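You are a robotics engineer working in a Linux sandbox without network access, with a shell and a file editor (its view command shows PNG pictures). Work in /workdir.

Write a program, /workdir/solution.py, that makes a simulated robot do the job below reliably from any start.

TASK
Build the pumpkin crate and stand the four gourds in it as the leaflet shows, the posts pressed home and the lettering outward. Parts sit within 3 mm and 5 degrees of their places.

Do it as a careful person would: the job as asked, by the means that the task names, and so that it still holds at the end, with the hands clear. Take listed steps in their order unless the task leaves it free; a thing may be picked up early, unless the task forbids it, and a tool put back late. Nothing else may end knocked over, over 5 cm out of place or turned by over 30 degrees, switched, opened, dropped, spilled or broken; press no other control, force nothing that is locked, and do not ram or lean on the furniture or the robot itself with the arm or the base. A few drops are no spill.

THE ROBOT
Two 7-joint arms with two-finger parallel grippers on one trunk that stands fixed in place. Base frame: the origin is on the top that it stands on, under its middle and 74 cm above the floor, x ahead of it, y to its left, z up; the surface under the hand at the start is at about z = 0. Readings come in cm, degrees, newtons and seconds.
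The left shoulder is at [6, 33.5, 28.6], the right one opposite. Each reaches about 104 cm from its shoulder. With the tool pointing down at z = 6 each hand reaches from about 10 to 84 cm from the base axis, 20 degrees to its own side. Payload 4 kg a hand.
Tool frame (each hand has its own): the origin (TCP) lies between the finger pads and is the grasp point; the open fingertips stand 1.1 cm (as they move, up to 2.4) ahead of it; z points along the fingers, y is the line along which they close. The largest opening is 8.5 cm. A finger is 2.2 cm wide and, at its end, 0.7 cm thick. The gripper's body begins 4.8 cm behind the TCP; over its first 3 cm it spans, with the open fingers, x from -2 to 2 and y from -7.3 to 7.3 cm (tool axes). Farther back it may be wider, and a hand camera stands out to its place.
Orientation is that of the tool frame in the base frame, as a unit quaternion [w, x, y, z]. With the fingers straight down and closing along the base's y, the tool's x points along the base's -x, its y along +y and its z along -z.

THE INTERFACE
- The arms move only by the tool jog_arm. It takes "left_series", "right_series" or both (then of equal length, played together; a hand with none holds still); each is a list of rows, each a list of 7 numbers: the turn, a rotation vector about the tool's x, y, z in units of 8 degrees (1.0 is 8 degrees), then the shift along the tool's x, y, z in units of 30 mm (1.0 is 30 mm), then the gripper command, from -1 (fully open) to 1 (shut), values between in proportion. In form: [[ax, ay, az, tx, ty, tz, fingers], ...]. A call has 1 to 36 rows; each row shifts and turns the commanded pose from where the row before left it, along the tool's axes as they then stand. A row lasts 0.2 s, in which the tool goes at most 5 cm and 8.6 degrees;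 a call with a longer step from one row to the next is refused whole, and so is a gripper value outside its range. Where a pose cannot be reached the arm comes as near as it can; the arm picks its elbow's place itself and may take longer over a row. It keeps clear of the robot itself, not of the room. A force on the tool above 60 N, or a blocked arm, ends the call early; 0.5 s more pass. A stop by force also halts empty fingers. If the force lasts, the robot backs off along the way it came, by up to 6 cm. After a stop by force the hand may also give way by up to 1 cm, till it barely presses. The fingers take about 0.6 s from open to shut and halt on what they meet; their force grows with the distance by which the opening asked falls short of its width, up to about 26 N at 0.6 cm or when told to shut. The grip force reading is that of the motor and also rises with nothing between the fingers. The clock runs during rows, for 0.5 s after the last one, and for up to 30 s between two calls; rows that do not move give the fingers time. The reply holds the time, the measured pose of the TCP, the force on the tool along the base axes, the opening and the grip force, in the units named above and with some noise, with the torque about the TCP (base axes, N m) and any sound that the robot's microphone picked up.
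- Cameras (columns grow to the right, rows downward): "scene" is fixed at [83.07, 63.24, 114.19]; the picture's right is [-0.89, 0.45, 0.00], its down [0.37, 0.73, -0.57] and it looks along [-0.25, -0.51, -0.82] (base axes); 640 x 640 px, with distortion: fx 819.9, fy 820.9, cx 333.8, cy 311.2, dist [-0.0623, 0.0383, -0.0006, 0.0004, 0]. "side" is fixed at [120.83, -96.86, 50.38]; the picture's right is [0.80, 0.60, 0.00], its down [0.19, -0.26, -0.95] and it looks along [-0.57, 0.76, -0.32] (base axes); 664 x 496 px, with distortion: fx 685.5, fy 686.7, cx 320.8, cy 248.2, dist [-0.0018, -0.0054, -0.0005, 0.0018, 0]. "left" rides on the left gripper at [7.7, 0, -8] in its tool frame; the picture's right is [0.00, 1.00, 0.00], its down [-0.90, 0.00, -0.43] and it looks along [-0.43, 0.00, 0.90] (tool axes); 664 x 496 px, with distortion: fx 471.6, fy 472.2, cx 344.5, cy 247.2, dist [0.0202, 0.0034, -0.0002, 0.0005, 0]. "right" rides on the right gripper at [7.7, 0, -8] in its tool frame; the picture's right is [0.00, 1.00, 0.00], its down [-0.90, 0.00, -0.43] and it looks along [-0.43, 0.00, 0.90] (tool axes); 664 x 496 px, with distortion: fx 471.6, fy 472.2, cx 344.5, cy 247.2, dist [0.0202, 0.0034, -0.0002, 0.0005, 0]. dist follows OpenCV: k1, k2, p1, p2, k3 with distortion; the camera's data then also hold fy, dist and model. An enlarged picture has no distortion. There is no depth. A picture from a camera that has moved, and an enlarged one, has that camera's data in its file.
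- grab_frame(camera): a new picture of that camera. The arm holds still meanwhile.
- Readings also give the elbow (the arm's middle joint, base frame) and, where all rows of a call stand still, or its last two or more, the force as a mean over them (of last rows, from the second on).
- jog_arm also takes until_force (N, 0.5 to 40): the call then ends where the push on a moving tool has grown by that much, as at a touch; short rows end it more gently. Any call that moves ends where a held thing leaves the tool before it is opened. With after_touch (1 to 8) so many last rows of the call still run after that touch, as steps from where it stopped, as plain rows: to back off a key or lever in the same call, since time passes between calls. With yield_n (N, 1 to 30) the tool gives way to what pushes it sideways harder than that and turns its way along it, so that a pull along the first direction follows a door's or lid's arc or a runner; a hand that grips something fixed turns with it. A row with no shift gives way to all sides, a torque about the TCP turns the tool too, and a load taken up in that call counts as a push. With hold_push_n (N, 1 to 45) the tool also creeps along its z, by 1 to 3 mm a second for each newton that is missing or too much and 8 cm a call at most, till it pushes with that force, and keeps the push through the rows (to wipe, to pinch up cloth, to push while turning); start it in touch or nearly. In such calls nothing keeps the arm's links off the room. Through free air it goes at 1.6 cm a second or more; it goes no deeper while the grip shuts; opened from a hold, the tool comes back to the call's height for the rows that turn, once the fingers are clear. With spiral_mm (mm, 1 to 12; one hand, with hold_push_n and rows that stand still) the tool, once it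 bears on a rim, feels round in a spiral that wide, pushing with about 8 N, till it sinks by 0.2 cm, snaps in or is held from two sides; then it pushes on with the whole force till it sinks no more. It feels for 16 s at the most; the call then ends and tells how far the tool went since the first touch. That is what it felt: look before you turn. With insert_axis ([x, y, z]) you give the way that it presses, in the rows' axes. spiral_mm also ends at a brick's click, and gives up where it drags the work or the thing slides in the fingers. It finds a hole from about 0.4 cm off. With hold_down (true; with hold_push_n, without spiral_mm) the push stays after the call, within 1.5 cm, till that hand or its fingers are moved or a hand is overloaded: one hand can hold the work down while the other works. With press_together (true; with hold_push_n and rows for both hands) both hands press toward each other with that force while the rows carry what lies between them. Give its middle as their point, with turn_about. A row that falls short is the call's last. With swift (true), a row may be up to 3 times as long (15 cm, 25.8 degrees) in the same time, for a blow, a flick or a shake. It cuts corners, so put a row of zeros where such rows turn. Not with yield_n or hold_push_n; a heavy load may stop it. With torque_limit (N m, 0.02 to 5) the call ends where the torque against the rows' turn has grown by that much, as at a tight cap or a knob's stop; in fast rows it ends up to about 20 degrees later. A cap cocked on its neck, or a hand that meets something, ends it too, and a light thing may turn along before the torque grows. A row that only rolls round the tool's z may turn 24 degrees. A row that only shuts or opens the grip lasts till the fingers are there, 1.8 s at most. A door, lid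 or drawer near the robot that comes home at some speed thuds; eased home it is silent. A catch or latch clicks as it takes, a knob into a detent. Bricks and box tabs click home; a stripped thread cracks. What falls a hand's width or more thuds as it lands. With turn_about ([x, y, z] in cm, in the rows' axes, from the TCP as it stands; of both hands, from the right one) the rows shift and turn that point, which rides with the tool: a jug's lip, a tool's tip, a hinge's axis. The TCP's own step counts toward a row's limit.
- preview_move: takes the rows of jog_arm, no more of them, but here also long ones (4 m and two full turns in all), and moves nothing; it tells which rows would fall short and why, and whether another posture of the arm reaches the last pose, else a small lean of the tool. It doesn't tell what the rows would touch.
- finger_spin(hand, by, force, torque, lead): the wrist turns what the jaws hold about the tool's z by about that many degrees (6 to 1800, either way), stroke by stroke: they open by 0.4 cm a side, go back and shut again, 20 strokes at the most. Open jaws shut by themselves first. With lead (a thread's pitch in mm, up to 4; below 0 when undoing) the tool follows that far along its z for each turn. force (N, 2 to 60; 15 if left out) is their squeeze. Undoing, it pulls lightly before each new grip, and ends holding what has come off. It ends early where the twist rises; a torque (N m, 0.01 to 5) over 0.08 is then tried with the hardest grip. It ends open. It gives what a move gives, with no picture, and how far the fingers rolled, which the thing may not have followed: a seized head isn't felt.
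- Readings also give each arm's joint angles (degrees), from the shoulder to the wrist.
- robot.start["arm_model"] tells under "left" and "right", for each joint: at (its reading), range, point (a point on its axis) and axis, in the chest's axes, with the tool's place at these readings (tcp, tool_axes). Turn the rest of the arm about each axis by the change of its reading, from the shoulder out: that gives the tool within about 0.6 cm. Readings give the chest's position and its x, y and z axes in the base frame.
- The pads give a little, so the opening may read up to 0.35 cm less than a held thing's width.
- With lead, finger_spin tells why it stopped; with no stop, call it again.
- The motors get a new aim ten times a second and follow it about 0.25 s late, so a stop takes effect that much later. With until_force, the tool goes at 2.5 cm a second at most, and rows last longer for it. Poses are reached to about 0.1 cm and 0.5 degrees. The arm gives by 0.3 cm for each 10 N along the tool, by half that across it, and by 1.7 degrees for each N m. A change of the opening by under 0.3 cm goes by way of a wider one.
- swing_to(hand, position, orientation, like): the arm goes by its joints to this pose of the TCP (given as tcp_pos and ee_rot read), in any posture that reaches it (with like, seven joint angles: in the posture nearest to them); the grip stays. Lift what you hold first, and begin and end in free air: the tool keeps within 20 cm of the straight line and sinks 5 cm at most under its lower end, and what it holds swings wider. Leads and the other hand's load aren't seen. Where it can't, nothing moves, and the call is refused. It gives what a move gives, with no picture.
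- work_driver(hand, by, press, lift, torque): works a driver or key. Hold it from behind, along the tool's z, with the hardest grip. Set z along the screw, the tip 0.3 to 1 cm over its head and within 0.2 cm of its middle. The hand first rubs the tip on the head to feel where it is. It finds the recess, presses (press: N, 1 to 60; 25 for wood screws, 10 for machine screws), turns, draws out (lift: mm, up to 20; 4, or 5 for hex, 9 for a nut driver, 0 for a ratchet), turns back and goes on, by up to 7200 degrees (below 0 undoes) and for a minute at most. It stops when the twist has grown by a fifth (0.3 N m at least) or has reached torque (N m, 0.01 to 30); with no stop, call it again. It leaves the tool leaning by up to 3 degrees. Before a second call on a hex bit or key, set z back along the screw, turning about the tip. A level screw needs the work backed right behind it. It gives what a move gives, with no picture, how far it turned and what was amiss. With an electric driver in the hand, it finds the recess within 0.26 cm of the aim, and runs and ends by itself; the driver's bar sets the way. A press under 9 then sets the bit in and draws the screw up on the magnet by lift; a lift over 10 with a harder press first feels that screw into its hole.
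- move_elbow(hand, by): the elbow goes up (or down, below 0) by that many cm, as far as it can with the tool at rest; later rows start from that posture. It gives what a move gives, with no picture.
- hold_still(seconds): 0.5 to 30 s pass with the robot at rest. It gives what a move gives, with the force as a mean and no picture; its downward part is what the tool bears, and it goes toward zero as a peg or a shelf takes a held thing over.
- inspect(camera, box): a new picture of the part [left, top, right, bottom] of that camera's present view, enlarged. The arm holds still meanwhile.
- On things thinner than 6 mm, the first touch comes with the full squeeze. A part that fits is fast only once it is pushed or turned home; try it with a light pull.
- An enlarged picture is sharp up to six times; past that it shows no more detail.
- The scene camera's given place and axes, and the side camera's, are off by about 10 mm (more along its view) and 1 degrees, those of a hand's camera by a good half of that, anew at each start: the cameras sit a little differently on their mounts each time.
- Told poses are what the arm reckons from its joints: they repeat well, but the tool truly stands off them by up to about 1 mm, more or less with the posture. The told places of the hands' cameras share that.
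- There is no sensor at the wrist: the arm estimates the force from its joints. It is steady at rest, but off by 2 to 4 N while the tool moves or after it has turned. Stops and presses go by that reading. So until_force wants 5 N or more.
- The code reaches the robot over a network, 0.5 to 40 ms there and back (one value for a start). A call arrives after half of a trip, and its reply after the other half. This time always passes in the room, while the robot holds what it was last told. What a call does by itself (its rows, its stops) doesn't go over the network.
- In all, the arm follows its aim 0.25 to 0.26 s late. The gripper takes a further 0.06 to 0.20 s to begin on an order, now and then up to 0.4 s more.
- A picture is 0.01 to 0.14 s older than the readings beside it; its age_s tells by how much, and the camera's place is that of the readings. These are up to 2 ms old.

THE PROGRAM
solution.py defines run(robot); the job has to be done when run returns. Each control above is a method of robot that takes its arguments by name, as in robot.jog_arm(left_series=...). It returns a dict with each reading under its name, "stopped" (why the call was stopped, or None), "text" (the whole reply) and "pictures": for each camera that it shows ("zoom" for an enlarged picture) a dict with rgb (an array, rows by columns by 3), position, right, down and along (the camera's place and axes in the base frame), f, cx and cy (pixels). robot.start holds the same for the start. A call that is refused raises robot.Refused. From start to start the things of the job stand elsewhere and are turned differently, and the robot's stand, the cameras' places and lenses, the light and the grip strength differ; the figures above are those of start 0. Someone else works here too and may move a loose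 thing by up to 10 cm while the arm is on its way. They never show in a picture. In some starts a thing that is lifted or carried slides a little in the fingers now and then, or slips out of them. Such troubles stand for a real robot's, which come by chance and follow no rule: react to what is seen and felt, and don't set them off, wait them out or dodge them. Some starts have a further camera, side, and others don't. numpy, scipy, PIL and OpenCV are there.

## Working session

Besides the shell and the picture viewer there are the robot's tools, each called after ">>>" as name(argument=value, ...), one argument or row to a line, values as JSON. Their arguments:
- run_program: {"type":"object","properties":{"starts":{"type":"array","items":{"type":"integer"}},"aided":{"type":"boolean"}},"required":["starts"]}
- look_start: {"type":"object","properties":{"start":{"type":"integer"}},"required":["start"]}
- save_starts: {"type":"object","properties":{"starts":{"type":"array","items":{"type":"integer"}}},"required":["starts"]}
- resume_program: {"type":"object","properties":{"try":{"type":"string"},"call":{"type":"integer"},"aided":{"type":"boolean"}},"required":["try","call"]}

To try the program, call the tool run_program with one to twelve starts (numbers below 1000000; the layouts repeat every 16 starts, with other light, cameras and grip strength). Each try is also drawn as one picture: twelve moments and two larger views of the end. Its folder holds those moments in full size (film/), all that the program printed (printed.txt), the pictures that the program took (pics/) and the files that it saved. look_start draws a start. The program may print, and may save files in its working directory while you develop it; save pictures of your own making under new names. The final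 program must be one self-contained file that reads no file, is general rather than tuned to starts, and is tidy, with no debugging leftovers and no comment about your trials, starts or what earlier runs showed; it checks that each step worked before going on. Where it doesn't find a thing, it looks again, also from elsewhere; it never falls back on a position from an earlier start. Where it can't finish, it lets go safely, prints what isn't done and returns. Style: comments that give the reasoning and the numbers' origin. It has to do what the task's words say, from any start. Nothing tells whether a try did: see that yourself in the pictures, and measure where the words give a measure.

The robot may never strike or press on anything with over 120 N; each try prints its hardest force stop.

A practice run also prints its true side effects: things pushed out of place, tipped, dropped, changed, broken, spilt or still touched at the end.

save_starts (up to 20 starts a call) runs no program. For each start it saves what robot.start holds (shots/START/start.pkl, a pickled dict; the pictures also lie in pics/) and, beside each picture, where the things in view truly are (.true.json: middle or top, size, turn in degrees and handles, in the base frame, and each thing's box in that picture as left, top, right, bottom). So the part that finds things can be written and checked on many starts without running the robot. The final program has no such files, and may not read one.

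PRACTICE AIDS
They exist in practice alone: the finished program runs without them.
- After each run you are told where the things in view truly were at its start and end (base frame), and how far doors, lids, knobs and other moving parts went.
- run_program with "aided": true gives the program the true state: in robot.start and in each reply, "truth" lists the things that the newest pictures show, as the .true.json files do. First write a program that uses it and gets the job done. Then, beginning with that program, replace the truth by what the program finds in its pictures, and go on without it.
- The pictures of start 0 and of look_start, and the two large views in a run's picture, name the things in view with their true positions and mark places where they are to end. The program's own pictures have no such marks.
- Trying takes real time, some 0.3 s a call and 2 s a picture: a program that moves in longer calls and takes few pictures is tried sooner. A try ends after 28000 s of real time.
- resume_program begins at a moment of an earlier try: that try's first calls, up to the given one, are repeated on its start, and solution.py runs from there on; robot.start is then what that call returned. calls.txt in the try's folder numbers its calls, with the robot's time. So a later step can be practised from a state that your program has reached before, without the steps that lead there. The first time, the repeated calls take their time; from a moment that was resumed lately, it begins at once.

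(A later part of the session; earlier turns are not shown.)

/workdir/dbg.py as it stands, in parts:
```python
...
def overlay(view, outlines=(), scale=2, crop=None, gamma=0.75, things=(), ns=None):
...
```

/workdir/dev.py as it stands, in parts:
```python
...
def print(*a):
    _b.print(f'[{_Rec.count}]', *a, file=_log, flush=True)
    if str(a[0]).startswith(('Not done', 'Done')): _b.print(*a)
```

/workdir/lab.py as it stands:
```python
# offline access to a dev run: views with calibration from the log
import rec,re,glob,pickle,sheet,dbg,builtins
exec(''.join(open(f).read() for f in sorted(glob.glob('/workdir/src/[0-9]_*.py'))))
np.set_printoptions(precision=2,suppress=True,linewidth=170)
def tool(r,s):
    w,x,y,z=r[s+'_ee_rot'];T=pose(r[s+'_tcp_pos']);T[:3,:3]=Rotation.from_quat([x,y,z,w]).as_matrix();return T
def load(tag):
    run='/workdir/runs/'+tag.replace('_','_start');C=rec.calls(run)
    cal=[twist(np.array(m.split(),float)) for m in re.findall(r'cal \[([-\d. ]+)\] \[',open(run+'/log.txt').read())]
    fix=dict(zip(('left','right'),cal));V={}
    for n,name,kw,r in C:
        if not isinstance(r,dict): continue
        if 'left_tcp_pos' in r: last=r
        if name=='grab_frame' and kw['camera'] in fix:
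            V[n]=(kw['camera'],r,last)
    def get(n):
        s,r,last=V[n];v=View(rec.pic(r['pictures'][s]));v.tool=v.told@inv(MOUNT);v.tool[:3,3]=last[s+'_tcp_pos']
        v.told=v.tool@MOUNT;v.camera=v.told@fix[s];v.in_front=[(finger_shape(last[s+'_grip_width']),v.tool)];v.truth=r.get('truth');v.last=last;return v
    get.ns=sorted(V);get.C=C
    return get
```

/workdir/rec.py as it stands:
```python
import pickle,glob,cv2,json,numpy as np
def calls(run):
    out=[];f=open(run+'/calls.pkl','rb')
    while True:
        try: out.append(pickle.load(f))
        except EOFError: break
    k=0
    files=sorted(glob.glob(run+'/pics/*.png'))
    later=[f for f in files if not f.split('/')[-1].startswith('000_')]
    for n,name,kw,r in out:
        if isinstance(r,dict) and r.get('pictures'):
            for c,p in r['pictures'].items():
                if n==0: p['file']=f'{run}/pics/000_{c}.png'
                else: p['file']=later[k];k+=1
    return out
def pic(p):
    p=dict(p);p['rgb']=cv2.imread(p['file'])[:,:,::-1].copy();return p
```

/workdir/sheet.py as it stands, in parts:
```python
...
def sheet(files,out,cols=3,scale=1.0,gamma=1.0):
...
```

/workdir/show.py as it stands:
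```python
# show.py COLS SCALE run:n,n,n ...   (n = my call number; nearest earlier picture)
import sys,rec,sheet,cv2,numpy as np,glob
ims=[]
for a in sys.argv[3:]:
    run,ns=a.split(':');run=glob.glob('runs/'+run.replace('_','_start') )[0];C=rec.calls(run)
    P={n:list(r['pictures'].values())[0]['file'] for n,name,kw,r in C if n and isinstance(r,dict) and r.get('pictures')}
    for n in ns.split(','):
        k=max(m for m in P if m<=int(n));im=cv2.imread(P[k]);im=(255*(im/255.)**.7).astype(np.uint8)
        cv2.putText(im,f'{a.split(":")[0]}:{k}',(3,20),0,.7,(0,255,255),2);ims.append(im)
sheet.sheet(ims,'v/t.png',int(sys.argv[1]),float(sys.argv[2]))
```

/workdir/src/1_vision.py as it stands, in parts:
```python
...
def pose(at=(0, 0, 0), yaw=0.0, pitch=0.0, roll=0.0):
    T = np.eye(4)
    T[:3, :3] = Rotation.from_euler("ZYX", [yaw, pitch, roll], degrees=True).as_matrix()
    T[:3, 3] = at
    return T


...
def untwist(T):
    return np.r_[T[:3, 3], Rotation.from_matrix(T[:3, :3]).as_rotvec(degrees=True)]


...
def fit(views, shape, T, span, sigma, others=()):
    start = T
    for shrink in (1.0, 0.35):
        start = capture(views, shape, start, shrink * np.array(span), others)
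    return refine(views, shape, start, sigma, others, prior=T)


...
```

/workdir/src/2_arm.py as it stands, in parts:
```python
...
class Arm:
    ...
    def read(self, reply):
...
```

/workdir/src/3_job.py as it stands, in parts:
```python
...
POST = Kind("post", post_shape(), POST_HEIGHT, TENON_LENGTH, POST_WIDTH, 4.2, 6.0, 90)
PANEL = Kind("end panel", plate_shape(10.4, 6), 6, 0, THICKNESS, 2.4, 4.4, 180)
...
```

>>> run_program(
  starts=[3,6,7,9,10,11,12,13,14,15,18,20],
  aided=true,
)

```text
start 3: the program ran to its end; ended at 615 s after 413 calls; force stops 0; side effects: none; picture: runs/011_start3/film.png
truly, at the start (base frame, cm): crate floor middle [47.9, 0.3, 0.9], turned 88.0 degrees; plain slat middle [63.7, -34.3, 2.0], turned 72.0 degrees; lettered slat middle [54.2, -31.2, 2.0], turned 72.0 degrees; crate end panel middle [44.7, -28.1, 3.5], turned 72.0 degrees; plain slat middle [58.9, -32.7, 2.0], turned 72.0 degrees; lettered slat middle [49.4, -29.6, 2.0], turned 72.0 degrees; crate end panel middle [39.9, -26.6, 3.5], turned 72.0 degrees; resin gourd middle [48.7, 20.5, 6.0], turned 98.0 degrees; resin gourd middle [47.5, 29.4, 6.0], turned 168.0 degrees; resin gourd middle [40.3, 19.4, 6.0], turned -122.0 degrees; resin gourd middle [39.1, 28.3, 6.0], turned -52.0 degrees; grooved corner post middle [63.1, 22.4, 4.6], turned 98.0 degrees; grooved corner post middle [61.9, 31.3, 4.6], turned 98.0 degrees; grooved corner post middle [56.6, 21.6, 4.6], turned 98.0 degrees; grooved corner post middle [55.4, 30.5, 4.6], turned 98.0 degrees; slotted slat board middle [51.8, -30.4, 0.8], turned 72.0 degrees
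truly, at the end (base frame, cm): crate floor middle [47.8, 0.6, 0.9], turned 88.0 degrees; plain slat middle [42.0, 0.8, 3.3], turned 88.0 degrees; lettered slat middle [42.1, 0.8, 6.3], turned -92.0 degrees; crate end panel middle [48.2, 10.4, 4.8], turned 178.0 degrees; plain slat middle [53.7, 0.4, 3.3], turned 88.0 degrees; lettered slat middle [53.7, 0.5, 6.3], turned 88.0 degrees; crate end panel middle [47.6, -9.2, 4.8], turned 178.0 degrees; resin gourd middle [45.0, -3.6, 5.5], turned 88.0 degrees; resin gourd middle [50.5, -3.8, 5.5], turned 157.0 degrees; resin gourd middle [45.3, 4.9, 5.5], turned -132.0 degrees; resin gourd middle [50.6, 4.9, 5.5], turned -62.0 degrees; grooved corner post middle [54.0, 10.2, 4.6], turned 89.0 degrees; grooved corner post middle [42.4, 10.6, 4.6], turned 88.0 degrees; grooved corner post middle [53.3, -9.4, 4.6], turned 88.0 degrees; grooved corner post middle [41.7, -9.0, 4.6], turned 88.0 degrees; slotted slat board middle [51.6, -30.3, 0.8], turned 72.0 degrees
Done

start 6: the program ran to its end; ended at 651 s after 428 calls; force stops 0; side effects: none; picture: runs/011_start6/film.png
truly, at the start (base frame, cm): crate floor middle [42.7, -1.3, 0.9], turned 99.0 degrees; plain slat middle [58.1, -30.0, 2.0], turned 86.0 degrees; lettered slat middle [48.2, -29.3, 2.0], turned 86.0 degrees; crate end panel middle [38.2, -28.6, 3.5], turned 86.0 degrees; plain slat middle [53.2, -29.6, 2.0], turned 86.0 degrees; lettered slat middle [43.2, -28.9, 2.0], turned 86.0 degrees; crate end panel middle [33.2, -28.2, 3.5], turned 86.0 degrees; resin gourd middle [43.7, 20.2, 6.0], turned 98.0 degrees; resin gourd middle [42.4, 29.2, 6.0], turned 168.0 degrees; resin gourd middle [35.3, 19.1, 6.0], turned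 -122.0 degrees; resin gourd middle [33.9, 28.0, 6.0], turned -52.0 degrees; grooved corner post middle [58.0, 22.4, 4.6], turned 98.0 degrees; grooved corner post middle [56.7, 31.3, 4.6], turned 98.0 degrees; grooved corner post middle [51.6, 21.4, 4.6], turned 98.0 degrees; grooved corner post middle [50.3, 30.3, 4.6], turned 98.0 degrees; crate post board middle [45.5, 25.1, 0.9], turned 98.0 degrees
truly, at the end (base frame, cm): crate floor middle [42.5, -1.2, 0.9], turned 99.0 degrees; plain slat middle [36.8, -2.0, 3.3], turned 99.0 degrees; lettered slat middle [36.8, -2.1, 6.3], turned -81.0 degrees; crate end panel middle [41.0, 8.5, 4.8], turned -171.0 degrees; plain slat middle [48.3, -0.2, 3.3], turned 99.0 degrees; lettered slat middle [48.2, -0.2, 6.3], turned 99.0 degrees; crate end panel middle [44.1, -10.9, 4.8], turned -171.0 degrees; resin gourd middle [40.5, -5.9, 5.5], turned 100.0 degrees; resin gourd middle [45.9, -5.0, 5.5], turned 170.0 degrees; resin gourd middle [39.2, 2.6, 5.5], turned -121.0 degrees; resin gourd middle [44.4, 3.5, 5.5], turned -49.0 degrees; grooved corner post middle [46.7, 9.4, 4.6], turned 99.0 degrees; grooved corner post middle [35.2, 7.6, 4.6], turned 100.0 degrees; grooved corner post middle [49.8, -9.9, 4.6], turned 99.0 degrees; grooved corner post middle [38.3, -11.8, 4.6], turned 99.0 degrees; slotted slat board middle [45.8, -29.1, 0.8], turned 86.0 degrees
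Done

start 7: the program ran to its end; ended at 660 s after 432 calls; force stops 0; side effects: none; picture: runs/011_start7/film.png
truly, at the start (base frame, cm): crate floor middle [47.3, -1.7, 0.9], turned 57.0 degrees; plain slat middle [64.0, -30.9, 2.0], turned 92.0 degrees; lettered slat middle [54.0, -31.3, 2.0], turned 92.0 degrees; crate end panel middle [44.0, -31.6, 3.5], turned 92.0 degrees; plain slat middle [59.0, -31.1, 2.0], turned 92.0 degrees; lettered slat middle [49.0, -31.4, 2.0], turned 92.0 degrees; crate end panel middle [39.0, -31.7, 3.5], turned 92.0 degrees; resin gourd middle [48.7, 20.0, 6.0], turned 84.0 degrees; resin gourd middle [49.7, 29.0, 6.0], turned 154.0 degrees; resin gourd middle [40.3, 21.0, 6.0], turned -136.0 degrees; resin gourd middle [41.2, 29.9, 6.0], turned -66.0 degrees; grooved corner post middle [63.2, 18.6, 4.6], turned 84.0 degrees; grooved corner post middle [64.1, 27.6, 4.6], turned 84.0 degrees; grooved corner post middle [56.7, 19.3, 4.6], turned 84.0 degrees; grooved corner post middle [57.6, 28.2, 4.6], turned 84.0 degrees; crate post board middle [51.7, 24.3, 0.9], turned 84.0 degrees
truly, at the end (base frame, cm): crate floor middle [47.3, -1.4, 0.9], turned 57.0 degrees; plain slat middle [42.5, 1.8, 3.3], turned 57.0 degrees; lettered slat middle [42.5, 1.8, 6.3], turned -123.0 degrees; crate end panel middle [52.7, 6.8, 4.8], turned 147.0 degrees; plain slat middle [52.1, -4.6, 3.3], turned 57.0 degrees; lettered slat middle [52.2, -4.6, 6.3], turned 57.0 degrees; crate end panel middle [42.0, -9.7, 4.8], turned 147.0 degrees; resin gourd middle [42.7, -3.6, 5.5], turned 57.0 degrees; resin gourd middle [47.3, -6.5, 5.5], turned 128.0 degrees; resin gourd middle [47.4, 3.6, 5.5], turned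 -164.0 degrees; resin gourd middle [51.8, 0.8, 5.5], turned -93.0 degrees; grooved corner post middle [57.5, 3.6, 4.6], turned 57.0 degrees; grooved corner post middle [47.8, 9.9, 4.6], turned 57.0 degrees; grooved corner post middle [46.8, -12.8, 4.6], turned 57.0 degrees; grooved corner post middle [37.1, -6.5, 4.6], turned 57.0 degrees; slotted slat board middle [51.1, -31.4, 0.8], turned 92.0 degrees
Done

start 9: the program ran to its end; ended at 654 s after 432 calls; force stops 0; side effects: none; picture: runs/011_start9/film.png
truly, at the start (base frame, cm): crate floor middle [47.9, -2.9, 0.9], turned 94.0 degrees; plain slat middle [62.8, -28.9, 2.0], turned 87.0 degrees; lettered slat middle [52.9, -28.3, 2.0], turned 87.0 degrees; crate end panel middle [42.9, -27.8, 3.5], turned 87.0 degrees; plain slat middle [57.8, -28.6, 2.0], turned 87.0 degrees; lettered slat middle [47.9, -28.1, 2.0], turned 87.0 degrees; crate end panel middle [37.9, -27.5, 3.5], turned 87.0 degrees; resin gourd middle [50.6, 19.9, 6.0], turned 97.0 degrees; resin gourd middle [49.6, 28.9, 6.0], turned 167.0 degrees; resin gourd middle [42.2, 19.0, 6.0], turned -123.0 degrees; resin gourd middle [41.1, 27.9, 6.0], turned -53.0 degrees; grooved corner post middle [65.0, 21.6, 4.6], turned 97.0 degrees; grooved corner post middle [63.9, 30.6, 4.6], turned 97.0 degrees; grooved corner post middle [58.5, 20.9, 4.6], turned 97.0 degrees; grooved corner post middle [57.5, 29.8, 4.6], turned 97.0 degrees; slotted slat board middle [50.4, -28.2, 0.8], turned 87.0 degrees
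truly, at the end (base frame, cm): crate floor middle [48.0, -2.7, 0.9], turned 95.0 degrees; plain slat middle [42.2, -3.1, 3.3], turned 95.0 degrees; lettered slat middle [42.2, -3.1, 6.3], turned -85.0 degrees; crate end panel middle [47.2, 7.1, 4.8], turned -175.0 degrees; plain slat middle [53.7, -2.1, 3.3], turned 95.0 degrees; lettered slat middle [53.8, -2.2, 6.3], turned 95.0 degrees; crate end panel middle [48.8, -12.4, 4.8], turned -175.0 degrees; resin gourd middle [45.6, -7.2, 5.5], turned 95.0 degrees; resin gourd middle [51.1, -6.7, 5.5], turned 165.0 degrees; resin gourd middle [45.0, 1.4, 5.5], turned -126.0 degrees; resin gourd middle [50.2, 1.9, 5.5], turned -55.0 degrees; grooved corner post middle [52.9, 7.6, 4.6], turned 94.0 degrees; grooved corner post middle [41.4, 6.6, 4.6], turned 95.0 degrees; grooved corner post middle [54.5, -12.0, 4.6], turned 95.0 degrees; grooved corner post middle [43.0, -12.9, 4.6], turned 94.0 degrees; slotted slat board middle [50.4, -28.2, 0.8], turned 87.0 degrees
Done

start 10: the program ran to its end; ended at 615 s after 415 calls; force stops 0; side effects: none; picture: runs/011_start10/film.png
truly, at the start (base frame, cm): crate floor middle [42.7, -5.5, 0.9], turned 96.0 degrees; plain slat middle [59.2, -35.9, 2.0], turned 89.0 degrees; lettered slat middle [49.2, -35.6, 2.0], turned 89.0 degrees; crate end panel middle [39.2, -35.4, 3.5], turned 89.0 degrees; plain slat middle [54.2, -35.7, 2.0], turned 89.0 degrees; lettered slat middle [44.2, -35.5, 2.0], turned 89.0 degrees; crate end panel middle [34.2, -35.3, 3.5], turned 89.0 degrees; resin gourd middle [43.9, 14.7, 6.0], turned 87.0 degrees; resin gourd middle [44.5, 23.7, 6.0], turned 157.0 degrees; resin gourd middle [35.5, 15.3, 6.0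], turned -133.0 degrees; resin gourd middle [36.0, 24.3, 6.0], turned -63.0 degrees; grooved corner post middle [58.4, 13.9, 4.6], turned 87.0 degrees; grooved corner post middle [58.9, 22.9, 4.6], turned 87.0 degrees; grooved corner post middle [51.9, 14.3, 4.6], turned 87.0 degrees; grooved corner post middle [52.4, 23.3, 4.6], turned 87.0 degrees; slotted slat board middle [46.7, -35.6, 0.8], turned 89.0 degrees
truly, at the end (base frame, cm): crate floor middle [42.7, -5.3, 0.9], turned 96.0 degrees; plain slat middle [36.9, -6.0, 3.3], turned 96.0 degrees; lettered slat middle [36.9, -5.9, 6.3], turned -84.0 degrees; crate end panel middle [41.7, 4.4, 4.8], turned -174.0 degrees; plain slat middle [48.4, -4.7, 3.3], turned 96.0 degrees; lettered slat middle [48.5, -4.7, 6.3], turned 96.0 degrees; crate end panel middle [43.7, -15.1, 4.8], turned -174.0 degrees; resin gourd middle [40.4, -9.9, 5.5], turned 96.0 degrees; resin gourd middle [45.9, -9.3, 5.5], turned 165.0 degrees; resin gourd middle [39.6, -1.4, 5.5], turned -124.0 degrees; resin gourd middle [44.9, -0.7, 5.5], turned -54.0 degrees; grooved corner post middle [47.4, 5.0, 4.6], turned 96.0 degrees; grooved corner post middle [35.9, 3.8, 4.6], turned 96.0 degrees; grooved corner post middle [49.5, -14.5, 4.6], turned 96.0 degrees; grooved corner post middle [37.9, -15.7, 4.6], turned 96.0 degrees; slotted slat board middle [46.4, -35.6, 0.8], turned 89.0 degrees
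Done

start 11: the program ran to its end; ended at 293 s after 187 calls; force stops 0; side effects: none; picture: runs/011_start11/film.png
truly, at the start (base frame, cm): crate floor middle [45.2, 10.1, 0.9], turned 106.0 degrees; plain slat middle [64.2, -19.5, 2.0], turned 89.0 degrees; lettered slat middle [54.2, -19.3, 2.0], turned 89.0 degrees; crate end panel middle [44.2, -19.1, 3.5], turned 89.0 degrees; plain slat middle [59.2, -19.4, 2.0], turned 89.0 degrees; lettered slat middle [49.2, -19.2, 2.0], turned 89.0 degrees; crate end panel middle [39.2, -18.9, 3.5], turned 89.0 degrees; resin gourd middle [49.7, 30.4, 6.0], turned 92.0 degrees; resin gourd middle [49.3, 39.4, 6.0], turned 162.0 degrees; resin gourd middle [41.2, 30.1, 6.0], turned -128.0 degrees; resin gourd middle [40.8, 39.1, 6.0], turned -58.0 degrees; grooved corner post middle [64.1, 31.0, 4.6], turned 92.0 degrees; grooved corner post middle [63.8, 40.0, 4.6], turned 92.0 degrees; grooved corner post middle [57.6, 30.8, 4.6], turned 92.0 degrees; grooved corner post middle [57.3, 39.7, 4.6], turned 92.0 degrees; crate post board middle [52.0, 35.0, 0.9], turned 92.0 degrees
truly, at the end (base frame, cm): crate floor middle [45.2, 9.9, 0.9], turned 107.0 degrees; plain slat middle [64.3, -19.5, 2.0], turned 89.0 degrees; lettered slat middle [54.3, -19.3, 2.0], turned 89.0 degrees; crate end panel middle [42.3, 19.3, 4.8], turned -163.0 degrees; plain slat middle [59.3, -19.4, 2.0], turned 89.0 degrees; lettered slat middle [49.3, -19.2, 2.0], turned 89.0 degrees; crate end panel middle [48.1, 0.6, 4.8], turned -163.0 degrees; resin gourd middle [49.7, 30.4, 6.0], turned 92.0 degrees; resin gourd middle [49.3, 39.4, 6.0], turned 162.0 degrees; resin gourd middle [41.2, 30.1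, 6.0], turned -128.0 degrees; resin gourd middle [40.8, 39.1, 6.0], turned -58.0 degrees; grooved corner post middle [47.8, 21.0, 4.6], turned 106.0 degrees; grooved corner post middle [36.7, 17.6, 4.6], turned 107.0 degrees; grooved corner post middle [53.6, 2.3, 4.6], turned 107.0 degrees; grooved corner post middle [42.5, -1.1, 4.6], turned 107.0 degrees; slotted slat board middle [51.9, -19.2, 0.8], turned 89.0 degrees
Not done: the right arm fell 1.6 cm and 0 degrees short

start 12: the program ran to its end; ended at 201 s after 122 calls; force stops 0; side effects: none; picture: runs/011_start12/film.png
truly, at the start (base frame, cm): crate floor middle [46.5, -3.9, 0.9], turned 66.0 degrees; plain slat middle [62.7, -31.6, 2.0], turned 86.0 degrees; lettered slat middle [52.8, -30.8, 2.0], turned 86.0 degrees; crate end panel middle [42.8, -30.0, 3.5], turned 86.0 degrees; plain slat middle [57.8, -31.2, 2.0], turned 86.0 degrees; lettered slat middle [47.8, -30.4, 2.0], turned 86.0 degrees; crate end panel middle [37.8, -29.6, 3.5], turned 86.0 degrees; resin gourd middle [48.5, 20.0, 6.0], turned 90.0 degrees; resin gourd middle [48.5, 29.0, 6.0], turned 160.0 degrees; resin gourd middle [40.0, 20.0, 6.0], turned -130.0 degrees; resin gourd middle [40.0, 29.0, 6.0], turned -60.0 degrees; grooved corner post middle [63.0, 20.0, 4.6], turned 90.0 degrees; grooved corner post middle [63.0, 29.0, 4.6], turned 90.0 degrees; grooved corner post middle [56.5, 20.0, 4.6], turned 90.0 degrees; grooved corner post middle [56.5, 29.0, 4.6], turned 90.0 degrees; slotted slat board middle [50.3, -30.6, 0.8], turned 86.0 degrees
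truly, at the end (base frame, cm): crate floor middle [46.5, -3.9, 0.9], turned 66.0 degrees; plain slat middle [62.7, -31.6, 2.0], turned 86.0 degrees; lettered slat middle [52.8, -30.8, 2.0], turned 86.0 degrees; crate end panel middle [42.8, -30.0, 3.5], turned 86.0 degrees; plain slat middle [57.8, -31.2, 2.0], turned 86.0 degrees; lettered slat middle [47.8, -30.4, 2.0], turned 86.0 degrees; crate end panel middle [37.8, -29.6, 3.5], turned 86.0 degrees; resin gourd middle [48.5, 20.0, 6.0], turned 90.0 degrees; resin gourd middle [48.5, 29.0, 6.0], turned 160.0 degrees; resin gourd middle [40.0, 20.0, 6.0], turned -130.0 degrees; resin gourd middle [40.0, 29.0, 6.0], turned -60.0 degrees; grooved corner post middle [55.8, 2.6, 4.6], turned 66.0 degrees; grooved corner post middle [45.2, 7.4, 4.6], turned 66.0 degrees; grooved corner post middle [47.8, -15.2, 4.6], turned 66.0 degrees; grooved corner post middle [37.2, -10.5, 4.6], turned 66.0 degrees; slotted slat board middle [50.3, -30.6, 0.8], turned 86.0 degrees
Not done: a end panel is not where it was

start 13: the program ran to its end; ended at 652 s after 430 calls; force stops 0; side effects: none; picture: runs/011_start13/film.png
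truly, at the start (base frame, cm): crate floor middle [48.2, 2.7, 0.9], turned 90.0 degrees; plain slat middle [63.0, -25.3, 2.0], turned 94.0 degrees; lettered slat middle [53.0, -26.0, 2.0], turned 94.0 degrees; crate end panel middle [43.0, -26.8, 3.5], turned 94.0 degrees; plain slat middle [58.0, -25.6, 2.0], turned 94.0 degrees; lettered slat middle [48.0, -26.4, 2.0], turned 94.0 degrees; crate end panel middle [38.1, -27.1, 3.5], turned 94.0 degrees; resin gourd middle [48.5, 25.0, 6.0], turned 90.0 degrees; resin gourd middle [48.5, 34.0, 6.0], turned 160.0 degrees; resin gourd middle [40.0, 25.0, 6.0], turned -130.0 degrees; resin gourd middle [40.0, 34.0, 6.0], turned -60.0 degrees; grooved corner post middle [63.0, 25.0, 4.6], turned 90.0 degrees; grooved corner post middle [63.0, 34.0, 4.6], turned 90.0 degrees; grooved corner post middle [56.5, 25.0, 4.6], turned 90.0 degrees; grooved corner post middle [56.5, 34.0, 4.6], turned 90.0 degrees; slotted slat board middle [50.5, -26.2, 0.8], turned 94.0 degrees
truly, at the end (base frame, cm): crate floor middle [48.2, 3.1, 0.9], turned 90.0 degrees; plain slat middle [42.4, 3.1, 3.3], turned 90.0 degrees; lettered slat middle [42.3, 3.1, 6.3], turned -90.0 degrees; crate end panel middle [48.1, 12.9, 4.8], turned -180.0 degrees; plain slat middle [54.0, 3.2, 3.3], turned 90.0 degrees; lettered slat middle [54.0, 3.2, 6.3], turned 90.0 degrees; crate end panel middle [48.3, -6.7, 4.8], turned -180.0 degrees; resin gourd middle [45.5, -1.2, 5.5], turned 91.0 degrees; resin gourd middle [50.9, -1.2, 5.5], turned 160.0 degrees; resin gourd middle [45.5, 7.4, 5.5], turned -130.0 degrees; resin gourd middle [50.8, 7.5, 5.5], turned -60.0 degrees; grooved corner post middle [53.9, 13.0, 4.6], turned 91.0 degrees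; grooved corner post middle [42.3, 12.9, 4.6], turned 91.0 degrees; grooved corner post middle [54.0, -6.6, 4.6], turned 91.0 degrees; grooved corner post middle [42.4, -6.7, 4.6], turned 90.0 degrees; crate post board middle [51.0, 29.5, 0.9], turned 90.0 degrees
Done

start 14: the program ran to its end; ended at 633 s after 413 calls; force stops 0; side effects: none; picture: runs/011_start14/film.png
truly, at the start (base frame, cm): crate floor middle [44.4, 0.6, 0.9], turned 78.0 degrees; plain slat middle [63.1, -26.2, 2.0], turned 89.0 degrees; lettered slat middle [53.1, -26.1, 2.0], turned 89.0 degrees; crate end panel middle [43.1, -25.9, 3.5], turned 89.0 degrees; plain slat middle [58.1, -26.2, 2.0], turned 89.0 degrees; lettered slat middle [48.1, -26.0, 2.0], turned 89.0 degrees; crate end panel middle [38.1, -25.8, 3.5], turned 89.0 degrees; resin gourd middle [51.7, 24.8, 6.0], turned 90.0 degrees; resin gourd middle [51.7, 33.9, 6.0], turned 160.0 degrees; resin gourd middle [43.2, 24.9, 6.0], turned -130.0 degrees; resin gourd middle [43.2, 33.9, 6.0], turned -60.0 degrees; grooved corner post middle [66.2, 24.8, 4.6], turned 90.0 degrees; grooved corner post middle [66.2, 33.8, 4.6], turned 90.0 degrees; grooved corner post middle [59.7, 24.8, 4.6], turned 90.0 degrees; grooved corner post middle [59.7, 33.8, 4.6], turned 90.0 degrees; crate post board middle [54.2, 29.4, 0.9], turned 90.0 degrees
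truly, at the end (base frame, cm): crate floor middle [44.6, 0.8, 0.9], turned 78.0 degrees; plain slat middle [38.9, 2.0, 3.3], turned 78.0 degrees; lettered slat middle [38.9, 2.0, 6.3], turned -102.0 degrees; crate end panel middle [46.6, 10.4, 4.8], turned 168.0 degrees; plain slat middle [50.3, -0.4, 3.3], turned 78.0 degrees; lettered slat middle [50.3, -0.4, 6.3], turned 78.0 degrees; crate end panel middle [42.6, -8.8, 4.8], turned 168.0 degrees; resin gourd middle [41.0, -2.9, 5.5], turned 79.0 degrees; resin gourd middle [46.4, -3.9, 5.5], turned 148.0 degrees; resin gourd middle [42.9, 5.5, 5.5], turned -142.0 degrees; resin gourd middle [48.1, 4.5, 5.5], turned -71.0 degrees; grooved corner post middle [52.3, 9.2, 4.6], turned 79.0 degrees; grooved corner post middle [40.9, 11.6, 4.6], turned 78.0 degrees; grooved corner post middle [48.3, -10.0, 4.6], turned 78.0 degrees; grooved corner post middle [36.9, -7.6, 4.6], turned 78.0 degrees; crate post board middle [54.2, 29.4, 0.9], turned 90.0 degrees
Done

start 15: the program ran to its end; ended at 631 s after 421 calls; force stops 0; side effects: none; picture: runs/011_start15/film.png
truly, at the start (base frame, cm): crate floor middle [46.7, -3.2, 0.9], turned 98.0 degrees; plain slat middle [63.5, -32.9, 2.0], turned 81.0 degrees; lettered slat middle [53.6, -31.4, 2.0], turned 81.0 degrees; crate end panel middle [43.7, -29.9, 3.5], turned 81.0 degrees; plain slat middle [58.6, -32.1, 2.0], turned 81.0 degrees; lettered slat middle [48.7, -30.6, 2.0], turned 81.0 degrees; crate end panel middle [38.8, -29.1, 3.5], turned 81.0 degrees; resin gourd middle [50.4, 19.5, 6.0], turned 85.0 degrees; resin gourd middle [51.2, 28.5, 6.0], turned 155.0 degrees; resin gourd middle [42.0, 20.2, 6.0], turned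 -135.0 degrees; resin gourd middle [42.6, 29.2, 6.0], turned -65.0 degrees; grooved corner post middle [64.9, 18.4, 4.6], turned 85.0 degrees; grooved corner post middle [65.6, 27.3, 4.6], turned 85.0 degrees; grooved corner post middle [58.4, 18.9, 4.6], turned 85.0 degrees; grooved corner post middle [59.1, 27.9, 4.6], turned 85.0 degrees; crate post board middle [53.3, 23.8, 0.9], turned 85.0 degrees
truly, at the end (base frame, cm): crate floor middle [46.6, -2.9, 0.9], turned 97.0 degrees; plain slat middle [40.8, -3.6, 3.3], turned 97.0 degrees; lettered slat middle [40.8, -3.6, 6.3], turned -82.0 degrees; crate end panel middle [45.3, 6.8, 4.8], turned -173.0 degrees; plain slat middle [52.4, -2.1, 3.3], turned 97.0 degrees; lettered slat middle [52.3, -2.1, 6.3], turned 97.0 degrees; crate end panel middle [47.9, -12.6, 4.8], turned -173.0 degrees; resin gourd middle [44.4, -7.5, 5.5], turned 98.0 degrees; resin gourd middle [49.9, -6.8, 5.5], turned 167.0 degrees; resin gourd middle [43.4, 1.0, 5.5], turned -125.0 degrees; resin gourd middle [48.6, 1.7, 5.5], turned -53.0 degrees; grooved corner post middle [51.1, 7.6, 4.6], turned 97.0 degrees; grooved corner post middle [39.6, 6.1, 4.6], turned 97.0 degrees; grooved corner post middle [53.6, -11.9, 4.6], turned 97.0 degrees; grooved corner post middle [42.1, -13.4, 4.6], turned 97.0 degrees; slotted slat board middle [50.9, -30.9, 0.8], turned 81.0 degrees
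Done

start 18: the program ran to its end; ended at 647 s after 425 calls; force stops 0; side effects: none; picture: runs/011_start18/film.png
truly, at the start (base frame, cm): crate floor middle [43.0, -5.2, 0.9], turned 81.0 degrees; plain slat middle [58.1, -31.3, 2.0], turned 90.0 degrees; lettered slat middle [48.1, -31.2, 2.0], turned 90.0 degrees; crate end panel middle [38.1, -31.2, 3.5], turned 90.0 degrees; plain slat middle [53.1, -31.3, 2.0], turned 90.0 degrees; lettered slat middle [43.1, -31.2, 2.0], turned 90.0 degrees; crate end panel middle [33.1, -31.2, 3.5], turned 90.0 degrees; resin gourd middle [44.4, 19.6, 6.0], turned 90.0 degrees; resin gourd middle [44.4, 28.6, 6.0], turned 160.0 degrees; resin gourd middle [35.9, 19.6, 6.0], turned -130.0 degrees; resin gourd middle [35.8, 28.6, 6.0], turned -60.0 degrees; grooved corner post middle [58.9, 19.7, 4.6], turned 90.0 degrees; grooved corner post middle [58.9, 28.7, 4.6], turned 90.0 degrees; grooved corner post middle [52.4, 19.7, 4.6], turned 90.0 degrees; grooved corner post middle [52.4, 28.7, 4.6], turned 90.0 degrees; slotted slat board middle [45.6, -31.2, 0.8], turned 90.0 degrees
truly, at the end (base frame, cm): crate floor middle [42.8, -5.0, 0.9], turned 81.0 degrees; plain slat middle [37.0, -4.1, 3.3], turned 81.0 degrees; lettered slat middle [37.0, -4.1, 6.3], turned -99.0 degrees; crate end panel middle [44.3, 4.7, 4.8], turned 171.0 degrees; plain slat middle [48.5, -5.9, 3.3], turned 81.0 degrees; lettered slat middle [48.5, -5.8, 6.3], turned 81.0 degrees; crate end panel middle [41.3, -14.7, 4.8], turned 171.0 degrees; resin gourd middle [39.4, -8.8, 5.5], turned 81.0 degrees; resin gourd middle [44.8, -9.7, 5.5], turned 151.0 degrees; resin gourd middle [40.8, -0.4, 5.5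], turned -140.0 degrees; resin gourd middle [46.1, -1.1, 5.5], turned -69.0 degrees; grooved corner post middle [50.0, 3.8, 4.6], turned 81.0 degrees; grooved corner post middle [38.5, 5.6, 4.6], turned 81.0 degrees; grooved corner post middle [47.0, -15.6, 4.6], turned 81.0 degrees; grooved corner post middle [35.5, -13.8, 4.6], turned 81.0 degrees; slotted slat board middle [45.6, -31.2, 0.8], turned 90.0 degrees
Done

start 20: the program ran to its end; ended at 128 s after 76 calls; force stops 0; side effects: none; picture: runs/011_start20/film.png
truly, at the start (base frame, cm): crate floor middle [39.2, 4.6, 0.9], turned 90.0 degrees; plain slat middle [59.8, -25.8, 2.0], turned 91.0 degrees; lettered slat middle [49.8, -26.0, 2.0], turned 91.0 degrees; crate end panel middle [39.8, -26.1, 3.5], turned 91.0 degrees; plain slat middle [54.8, -25.9, 2.0], turned 91.0 degrees; lettered slat middle [44.8, -26.0, 2.0], turned 91.0 degrees; crate end panel middle [34.8, -26.2, 3.5], turned 91.0 degrees; resin gourd middle [46.8, 25.0, 6.0], turned 102.0 degrees; resin gourd middle [44.9, 33.9, 6.0], turned 172.0 degrees; resin gourd middle [38.5, 23.3, 6.0], turned -118.0 degrees; resin gourd middle [36.6, 32.1, 6.0], turned -48.0 degrees; grooved corner post middle [61.0, 28.1, 4.6], turned 102.0 degrees; grooved corner post middle [59.1, 36.9, 4.6], turned 102.0 degrees; grooved corner post middle [54.6, 26.7, 4.6], turned 102.0 degrees; grooved corner post middle [52.7, 35.5, 4.6], turned 102.0 degrees; slotted slat board middle [47.3, -26.0, 0.8], turned 91.0 degrees
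truly, at the end (base frame, cm): crate floor middle [39.2, 4.6, 0.9], turned 90.0 degrees; plain slat middle [59.8, -25.8, 2.0], turned 91.0 degrees; lettered slat middle [49.8, -26.0, 2.0], turned 91.0 degrees; crate end panel middle [39.8, -26.1, 3.5], turned 91.0 degrees; plain slat middle [54.8, -25.9, 2.0], turned 91.0 degrees; lettered slat middle [44.8, -26.0, 2.0], turned 91.0 degrees; crate end panel middle [34.8, -26.2, 3.5], turned 91.0 degrees; resin gourd middle [46.8, 25.0, 6.0], turned 102.0 degrees; resin gourd middle [44.9, 33.8, 6.0], turned 172.0 degrees; resin gourd middle [38.5, 23.3, 6.0], turned -118.0 degrees; resin gourd middle [36.6, 32.1, 6.0], turned -48.0 degrees; grooved corner post middle [61.0, 28.1, 4.6], turned 102.0 degrees; grooved corner post middle [59.1, 36.9, 4.6], turned 102.0 degrees; grooved corner post middle [45.0, -5.2, 4.6], turned 90.0 degrees; grooved corner post middle [51.1, 31.0, 5.8], turned 100.0 degrees; crate post board middle [48.3, 30.0, 0.9], turned 102.0 degrees
Not done: the left arm was stopped: stopped in row 7 (left hand): the held thing left the tool; the commanded pose is now the measured one
```

```bash
cd /workdir; cp -r src src_v3
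grep -E "BLOCK|TROUBLE|NO SNAP|moved" runs/011_*/log.txt | cut -c6-210; tail -8 runs/011_start12/log.txt | cut -c1-150;  tail -5 runs/011_start11/log.txt | cut -c1-150; python - <<'E'
import glob,re,numpy as np
for key,pat in (('examine/pick plate',r'\]    fit (?:slat|end panel) \[.*\] ([\d.]+) (\d+)'),('post',r'\]    fit post \[.*\] ([\d.]+) (\d+)'),('gourd',r'\]    fit gourd \[.*\] ([\d.]+) (\d+)'),('seen',r'seen (?:slat|end panel) \[.*\] ([\d.]+) (\d+)'),('crate',r'\]    crate \[.*?\] ([\d.]+) (\d+)'),('seencrate',r'seen crate \[.*?\] ([\d.]+) (\d+)')):
    v=np.array([m for f in glob.glob('runs/011_*/log.txt') for m in re.findall(pat,open(f).read())],float);print(key,len(v),np.percentile(v[:,0],[0,1,5,50]),np.percentile(v[:,1],[0,1,5,50]))
for f in sorted(glob.glob('runs/011_*/log.txt')):
    t=open(f).read();o=[]
    for n,k,m in re.findall(r'\[(\d+)\]    (in hand|slid) \[(.*?)\]',t):
        d=np.array(m.split(),float)
        if abs(d[2])>.2 or abs(d[4])>1.2 or abs(d[0])>.15:o.append(f'{n}{k[0]}:{d[0]},{d[2]},{d[4]}')
    print(f[9:16],o)
E
python show.py 3 0.66 011_12:119,122 011_20:70,72,74,76
```

```text
011_start10/log.txt:[77]    gourd moved orange [44.02 14.83] [45.75 14.75  1.8 ]
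011_start10/log.txt:[97]    gourd moved green [44.52 23.82] [46.   23.75  1.8 ]
011_start10/log.txt:[277]    BLOCKED
011_start10/log.txt:[329]    gourd moved orange [45.75 14.75] [44.25 15.    1.8 ]
011_start10/log.txt:[329]    gourd moved green [46.   23.75] [44.5  23.75  1.8 ]
011_start11/log.txt:[76]    gourd moved orange [49.53 30.42] [51.25 30.5   1.8 ]
011_start11/log.txt:[96]    gourd moved green [49.13 39.41] [50.75 39.5   1.8 ]
011_start11/log.txt:[187]    TROUBLE the right arm fell 1.6 cm and 0 degrees short [ 70.66 -16.84  19.48] 2.39 
011_start12/log.txt:[35]    gourd moved green [48.44 29.05] [48.  30.   1.8]
011_start12/log.txt:[77]    gourd moved orange [48.44 20.05] [50.  20.   1.8]
011_start12/log.txt:[97]    gourd moved green [48. 30.] [49.75 29.    1.8 ]
011_start12/log.txt:[122]    TROUBLE a end panel is not where it was [ 48.08 -27.4   22.5 ] 2.44 
011_start13/log.txt:[76]    gourd moved orange [48.48 24.96] [50.25 25.    1.8 ]
011_start13/log.txt:[97]    gourd moved green [48.45 33.96] [50.  34.   1.8]
011_start13/log.txt:[344]    gourd moved orange [50.25 25.  ] [48.5 25.   1.8]
011_start13/log.txt:[344]    gourd moved green [50. 34.] [48.25 34.    1.8 ]
011_start14/log.txt:[36]    gourd moved green [51.62 33.81] [51.   34.75  1.8 ]
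011_start14/log.txt:[76]    gourd moved orange [51.61 24.81] [53.25 24.75  1.8 ]
011_start14/log.txt:[95]    gourd moved green [51.   34.75] [52.75 33.75  1.8 ]
011_start14/log.txt:[110]    NO SNAP
011_start14/log.txt:[329]    gourd moved orange [53.25 24.75] [51.75 25.    1.8 ]
011_start14/log.txt:[329]    gourd moved green [52.75 33.75] [51.5  33.75  1.8 ]
011_start15/log.txt:[74]    gourd moved orange [50.51 19.59] [51.75 19.5   1.8 ]
011_start15/log.txt:[96]    gourd moved green [51.22 28.56] [52.25 28.5   1.8 ]
011_start15/log.txt:[336]    gourd moved orange [51.75 19.5 ] [50.5  19.75  1.8 ]
011_start15/log.txt:[336]    gourd moved green [52.25 28.5 ] [51.  28.5  1.8]
011_start18/log.txt:[35]    gourd moved green [44.34 28.54] [43.75 29.5   1.8 ]
011_start18/log.txt:[55]    gourd moved orange [44.43 19.54] [44.25 18.5   1.8 ]
011_start18/log.txt:[75]    gourd moved orange [44.25 18.5 ] [46.25 19.5   1.8 ]
011_start18/log.txt:[95]    gourd moved green [43.75 29.5 ] [45.75 28.75  1.8 ]
011_start18/log.txt:[339]    gourd moved orange [46.25 19.5 ] [44.5 19.5  1.8]
011_start18/log.txt:[339]    gourd moved green [45.75 28.75] [44.25 28.5   1.8 ]
011_start20/log.txt:[35]    gourd moved green [44.89 33.81] [44.5  34.75  1.8 ]
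011_start20/log.txt:[55]    gourd moved green [44.5  34.75] [44.25 33.75  1.8 ]
011_start20/log.txt:[64]    TROUBLE the left arm was stopped: stopped in row 7 (left hand): the held thing left the tool; the commanded pose is now the measured one [43.93 16.4  21.86] 0.0 thud
011_start3/log.txt:[77]    gourd moved orange [48.63 20.5 ] [50.5  20.75  1.8 ]
011_start3/log.txt:[96]    gourd moved green [47.44 29.42] [49.   29.75  1.8 ]
011_start3/log.txt:[327]    gourd moved orange [50.5  20.75] [48.75 20.5   1.8 ]
011_start3/log.txt:[327]    gourd moved green [49.   29.75] [47.25 29.5   1.8 ]
011_start6/log.txt:[35]    gourd moved green [42.39 29.15] [41.75 30.5   1.8 ]
011_start6/log.txt:[57]    gourd moved green [41.75 30.5 ] [41.75 29.    1.8 ]
011_start6/log.txt:[70]    NO SNAP
011_start6/log.txt:[81]    gourd moved orange [43.72 20.25] [45.5 20.5  1.8]
011_start6/log.txt:[100]    gourd moved green [41.75 29.  ] [43.75 29.25  1.8 ]
011_start6/log.txt:[344]    gourd moved orange [45.5 20.5] [43.75 20.25  1.8 ]
011_start6/log.txt:[344]    gourd moved green [43.75 29.25] [42.25 29.    1.8 ]
011_start7/log.txt:[35]    gourd moved green [49.66 29.06] [49.25 30.25  1.8 ]
011_start7/log.txt:[57]    gourd moved green [49.25 30.25] [49.   29.25  1.8 ]
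011_start7/log.txt:[79]    gourd moved orange [48.75 20.11] [50.75 19.75  1.8 ]
011_start7/log.txt:[98]    gourd moved green [49.   29.25] [51.25 28.75  1.8 ]
011_start7/log.txt:[348]    gourd moved orange [50.75 19.75] [49.   20.25  1.8 ]
011_start7/log.txt:[348]    gourd moved green [51.25 28.75] [49.5 29.   1.8]
011_start9/log.txt:[75]    gourd moved orange [50.59 19.95] [52.25 20.    1.8 ]
011_start9/log.txt:[95]    gourd moved green [49.53 28.89] [51.  29.   1.8]
011_start9/log.txt:[348]    gourd moved orange [52.25 20.  ] [50.75 20.    1.8 ]
011_start9/log.txt:[348]    gourd moved green [51. 29.] [49.5  28.75  1.8 ]
[111]     lower [0.02 0.01 0.01 0.02 0.   0.06] [-1.1  0.5  2.1] True snap
[114]    fit post [-0.03 -0.03 -0.07 -0.09  0.24 -0.03] 0.91 126
[114]    watch -30 38 [45.72 24.26 25.13]
[116] WALL end panel None [9.8 0.  0. ]
[122]    fit end panel [-0.27  0.1   0.    0.    0.   -0.12] 0.29 49
[122]    TROUBLE a end panel is not where it was [ 48.08 -27.4   22.5 ] 2.44 
[122] Not done: a end panel is not where it was
[122] real time 313
[182]     seated [-0.03 -0.  ]
[182] WALL slat None [0.  5.8 0. ]
[187]    TROUBLE the right arm fell 1.6 cm and 0 degrees short [ 70.66 -16.84  19.48] 2.39 
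[187] Not done: the right arm fell 1.6 cm and 0 degrees short
[187] real time 474
examine/pick plate 122 [0.29   0.4773 0.6705 0.94  ] [ 17.    27.21  32.   106.5 ]
post 323 [0.73   0.7622 0.8    0.95  ] [ 55.  59.  68. 109.]
gourd 108 [0.48  0.55  0.607 0.75 ] [23.   26.14 29.   37.  ]
seen 227 [0.69   0.7226 0.82   0.97  ] [41.   46.26 55.   87.  ]
crate 390 [0.7    0.7878 0.84   0.94  ] [ 68.   115.56 129.   357.  ]
seencrate 227 [0.85 0.87 0.88 0.92] [388.  395.  454.8 618. ]
start10 ['272i:-0.05,-0.21,1.43']
start11 []
start12 []
start13 ['205i:0.11,-0.12,-1.65', '241i:0.2,-0.0,-0.26', '244i:0.16,0.01,-0.31', '252i:0.21,-0.03,-0.27']
start14 ['86s:0.01,-0.27,0.11', '88s:-0.01,-0.29,0.11', '203i:-0.0,-0.8,0.08', '206i:0.0,-0.81,-0.16', '211i:0.01,-0.82,-0.11']
start15 []
start18 ['45s:-0.02,-0.35,-0.04', '47s:-0.02,-0.35,-0.06', '201i:-0.04,-0.6,-0.15', '204i:-0.02,-0.56,-0.4', '210i:-0.0,-0.56,-0.45', '236i:0.01,-0.37,-0.48', '239i:-0.02,-0.42,-0.06', '246i:0.02,-0.4,-0.08']
start20 []
start3/ []
start6/ []
start7/ ['136i:-0.22,0.02,-0.56']
start9/ []
```

View /workdir/v/t.png

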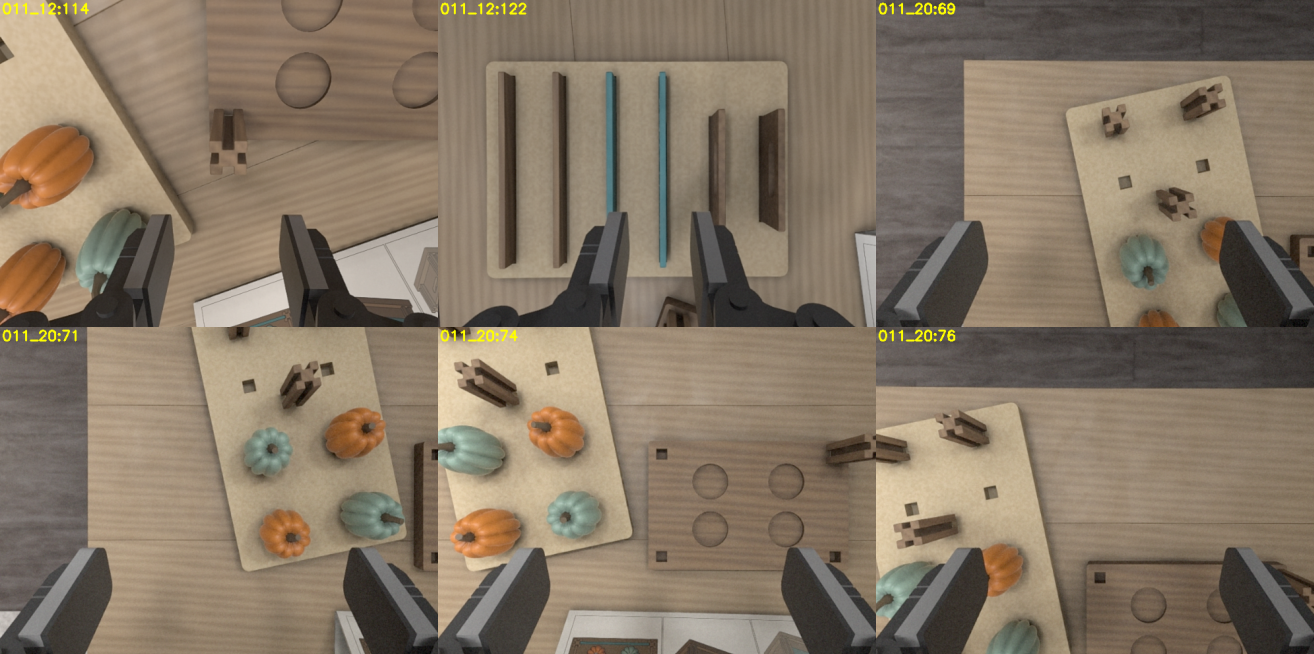

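```bash
cd /workdir; grep -B3 -A4 "NO SNAP" runs/011_start14/log.txt runs/011_start6/log.txt -h | cut -c1-120; grep -B12 -A6 BLOCKED runs/011_start10/log.txt | cut -c1-120; python - <<'E'
from lab import *
for s in (3,6,7,9,10,11,12,13,14,15,18):
    t=open(f'runs/011_start{s}/log.txt').read();C=rec.calls(f'runs/011_start{s}');tr={}
    for n,name,kw,r in C[:34]:
        for x in (r.get('truth') or []):
            if 'board' in x['name']: tr[x['name'][:3]]=np.array(x['centre'][:2]+[x['yaw']-90])
    b=[np.array(m.split(),float)[[0,1,5]] for m in re.findall(r'board \[(.*?)\]',t)];sh=re.findall(r'board \[.*?\] (.*)',t)
    print(s,b[0]-tr['cra'],b[1]-tr['slo'],sh)
g=load('011_12');vs=[g(n) for n in g.ns if 116<n<=122]
T=pose((42.8,-30,.5),-94);f=fit(vs,PANEL.shape,T,[.3,.3,0,0,0,2],[1,1,0,0,0,3]);print(untwist(f.T),f.share,f.count)
sheet.sheet([dbg.overlay(o.view,[o],3,40) for o in f.outlines],'v/t.png',2,1)
E
```

```text
[107]    crate [0.   0.   0.02] 0.87 506 [0.01 0.   0.02]
[109]     align 2 0.032 [ 0.02 -0.   -0.01 -0.2   0.02 -0.21]
[110]     lower [ 0.01 -0.01  1.01 -0.2  -0.02  0.21] [-0.5 -0.4 -0.1] True 
[110]    NO SNAP
[111]    held 2.2
[111]    fit post [-0.01  0.01 -0.02 -0.   -0.07 -0.03] 0.94 103
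[111]    slid [-0.01  0.01 -0.02 -0.   -0.07 -0.03]
[113]    held 2.2
--
[69]    crate [-0.01  0.02 -0.08] 0.89 276 [0.01 0.01 0.05]
[69]     align 0 0.044 [ 0.05  0.02 -0.77 -0.01 -0.11 -0.13]
[70]     lower [ 0.03 -0.06  1.03  0.1   0.1   0.13] [-1.8 -0.5  0.2] True 
[70]    NO SNAP
[71]    held 2.18
[71]    fit post [ 0.07 -0.02  0.05 -0.01 -0.1   0.6 ] 0.9 101
[71]    slid [ 0.07 -0.02  0.05 -0.01 -0.1   0.6 ]
[73]    held 2.18
[271]    crate [-0.01 -0.01 -0.05] 0.96 151 [0.01 0.01 0.05]
[272]    seen crate [-0.05 -0.   -0.06  0.05  0.1  -0.03] 0.94 633
[272]    seen slat [-0.03  0.   -0.2  -0.    1.37 -0.  ] 0.79 89
[272]    in hand [-0.05  0.   -0.21 -0.    1.43 -0.  ]
[273]     align 1 0.019 [ 0.01 -0.02  0.03 -0.38 -0.19 -0.1 ]
[274]     far end in [-9.27 -0.01 -0.47  9.11  0.02  0.36] [-0.2 -0.7 -0.9] [-0.06 -0.23 -0.09]
[275]     near end in [-9.29 -0.02 -0.45  9.11 -0.01 -0.47] [ 0.4  0.3 -1.5] [-0.11 -0.05 -0.14]
[276]    crate [ 0.01  0.02 -0.1 ] 0.96 147 [0.01 0.01 0.05]
[277]    seen crate [-0.02 -0.02 -0.06  0.04  0.11 -0.  ] 0.95 574
[277]    seen slat [ 0.05 -0.    0.2  -0.   -1.49  0.  ] 0.99 87
[277]    in hand [ 0.01 -0.   -0.02  0.   -0.06  0.  ]
[277]     seen ends [-9.22 -0.01 -0.5   9.17  0.03 -0.03]
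[277]    BLOCKED
[279]    seen crate [-0.02 -0.02 -0.06  0.05  0.1   0.01] 0.95 643
[279]    seen slat [-0.01 -0.01  0.02 -0.    0.1  -0.01] 0.98 108
[279]    in hand [-0.   -0.01  0.01  0.    0.04 -0.01]
[281]    crate [0.   0.   0.03] 0.98 149 [0.01 0.01 0.05]
[282]    seen crate [-0.02 -0.02 -0.06  0.05  0.1  -0.02] 0.95 634
[282]    seen slat [-0.    0.   -0.02 -0.   -0.01 -0.01] 1.0 104
3 [-0.09 -0.01 -0.43] [-0.09  0.   -0.06] ['0.9 148', '0.95 164']
6 [ 0.03 -0.02  0.53] [-0.04 -0.05  0.14] ['0.91 128', '0.86 138']
7 [-0.01  0.03  0.24] [ 0.03 -0.01 -0.22] ['0.88 145', '0.95 164']
9 [ 0.04  0.01 -0.23] [ 0.01  0.01 -0.27] ['0.91 149', '0.95 164']
10 [ 0.07  0.09 -0.21] [ 0.07  0.01 -0.18] ['0.86 122', '0.85 146']
11 [-0.17  0.02  0.59] [-0.05 -0.13 -0.3 ] ['0.88 145', '0.96 147']
12 [-0.06  0.05  0.  ] [-2.87  0.27 -0.49] ['0.87 143', '0.72 124']
13 [-0.03 -0.04  0.2 ] [ 0.01 -0.05  0.01] ['0.88 144', '0.95 164']
14 [-0.09 -0.09 -0.08] [-0.05 -0.12  0.05] ['0.91 149', '0.91 157']
15 [0.05 0.08 0.47] [-0.12  0.07  0.39] ['0.93 152', '0.95 164']
18 [-0.02 -0.04  0.56] [-0.1   0.02 -0.22] ['0.87 143', '0.97 128']
[ 42.8  -30.02   0.5   -0.    -0.   -94.61] 0.7272727272727273 160
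```

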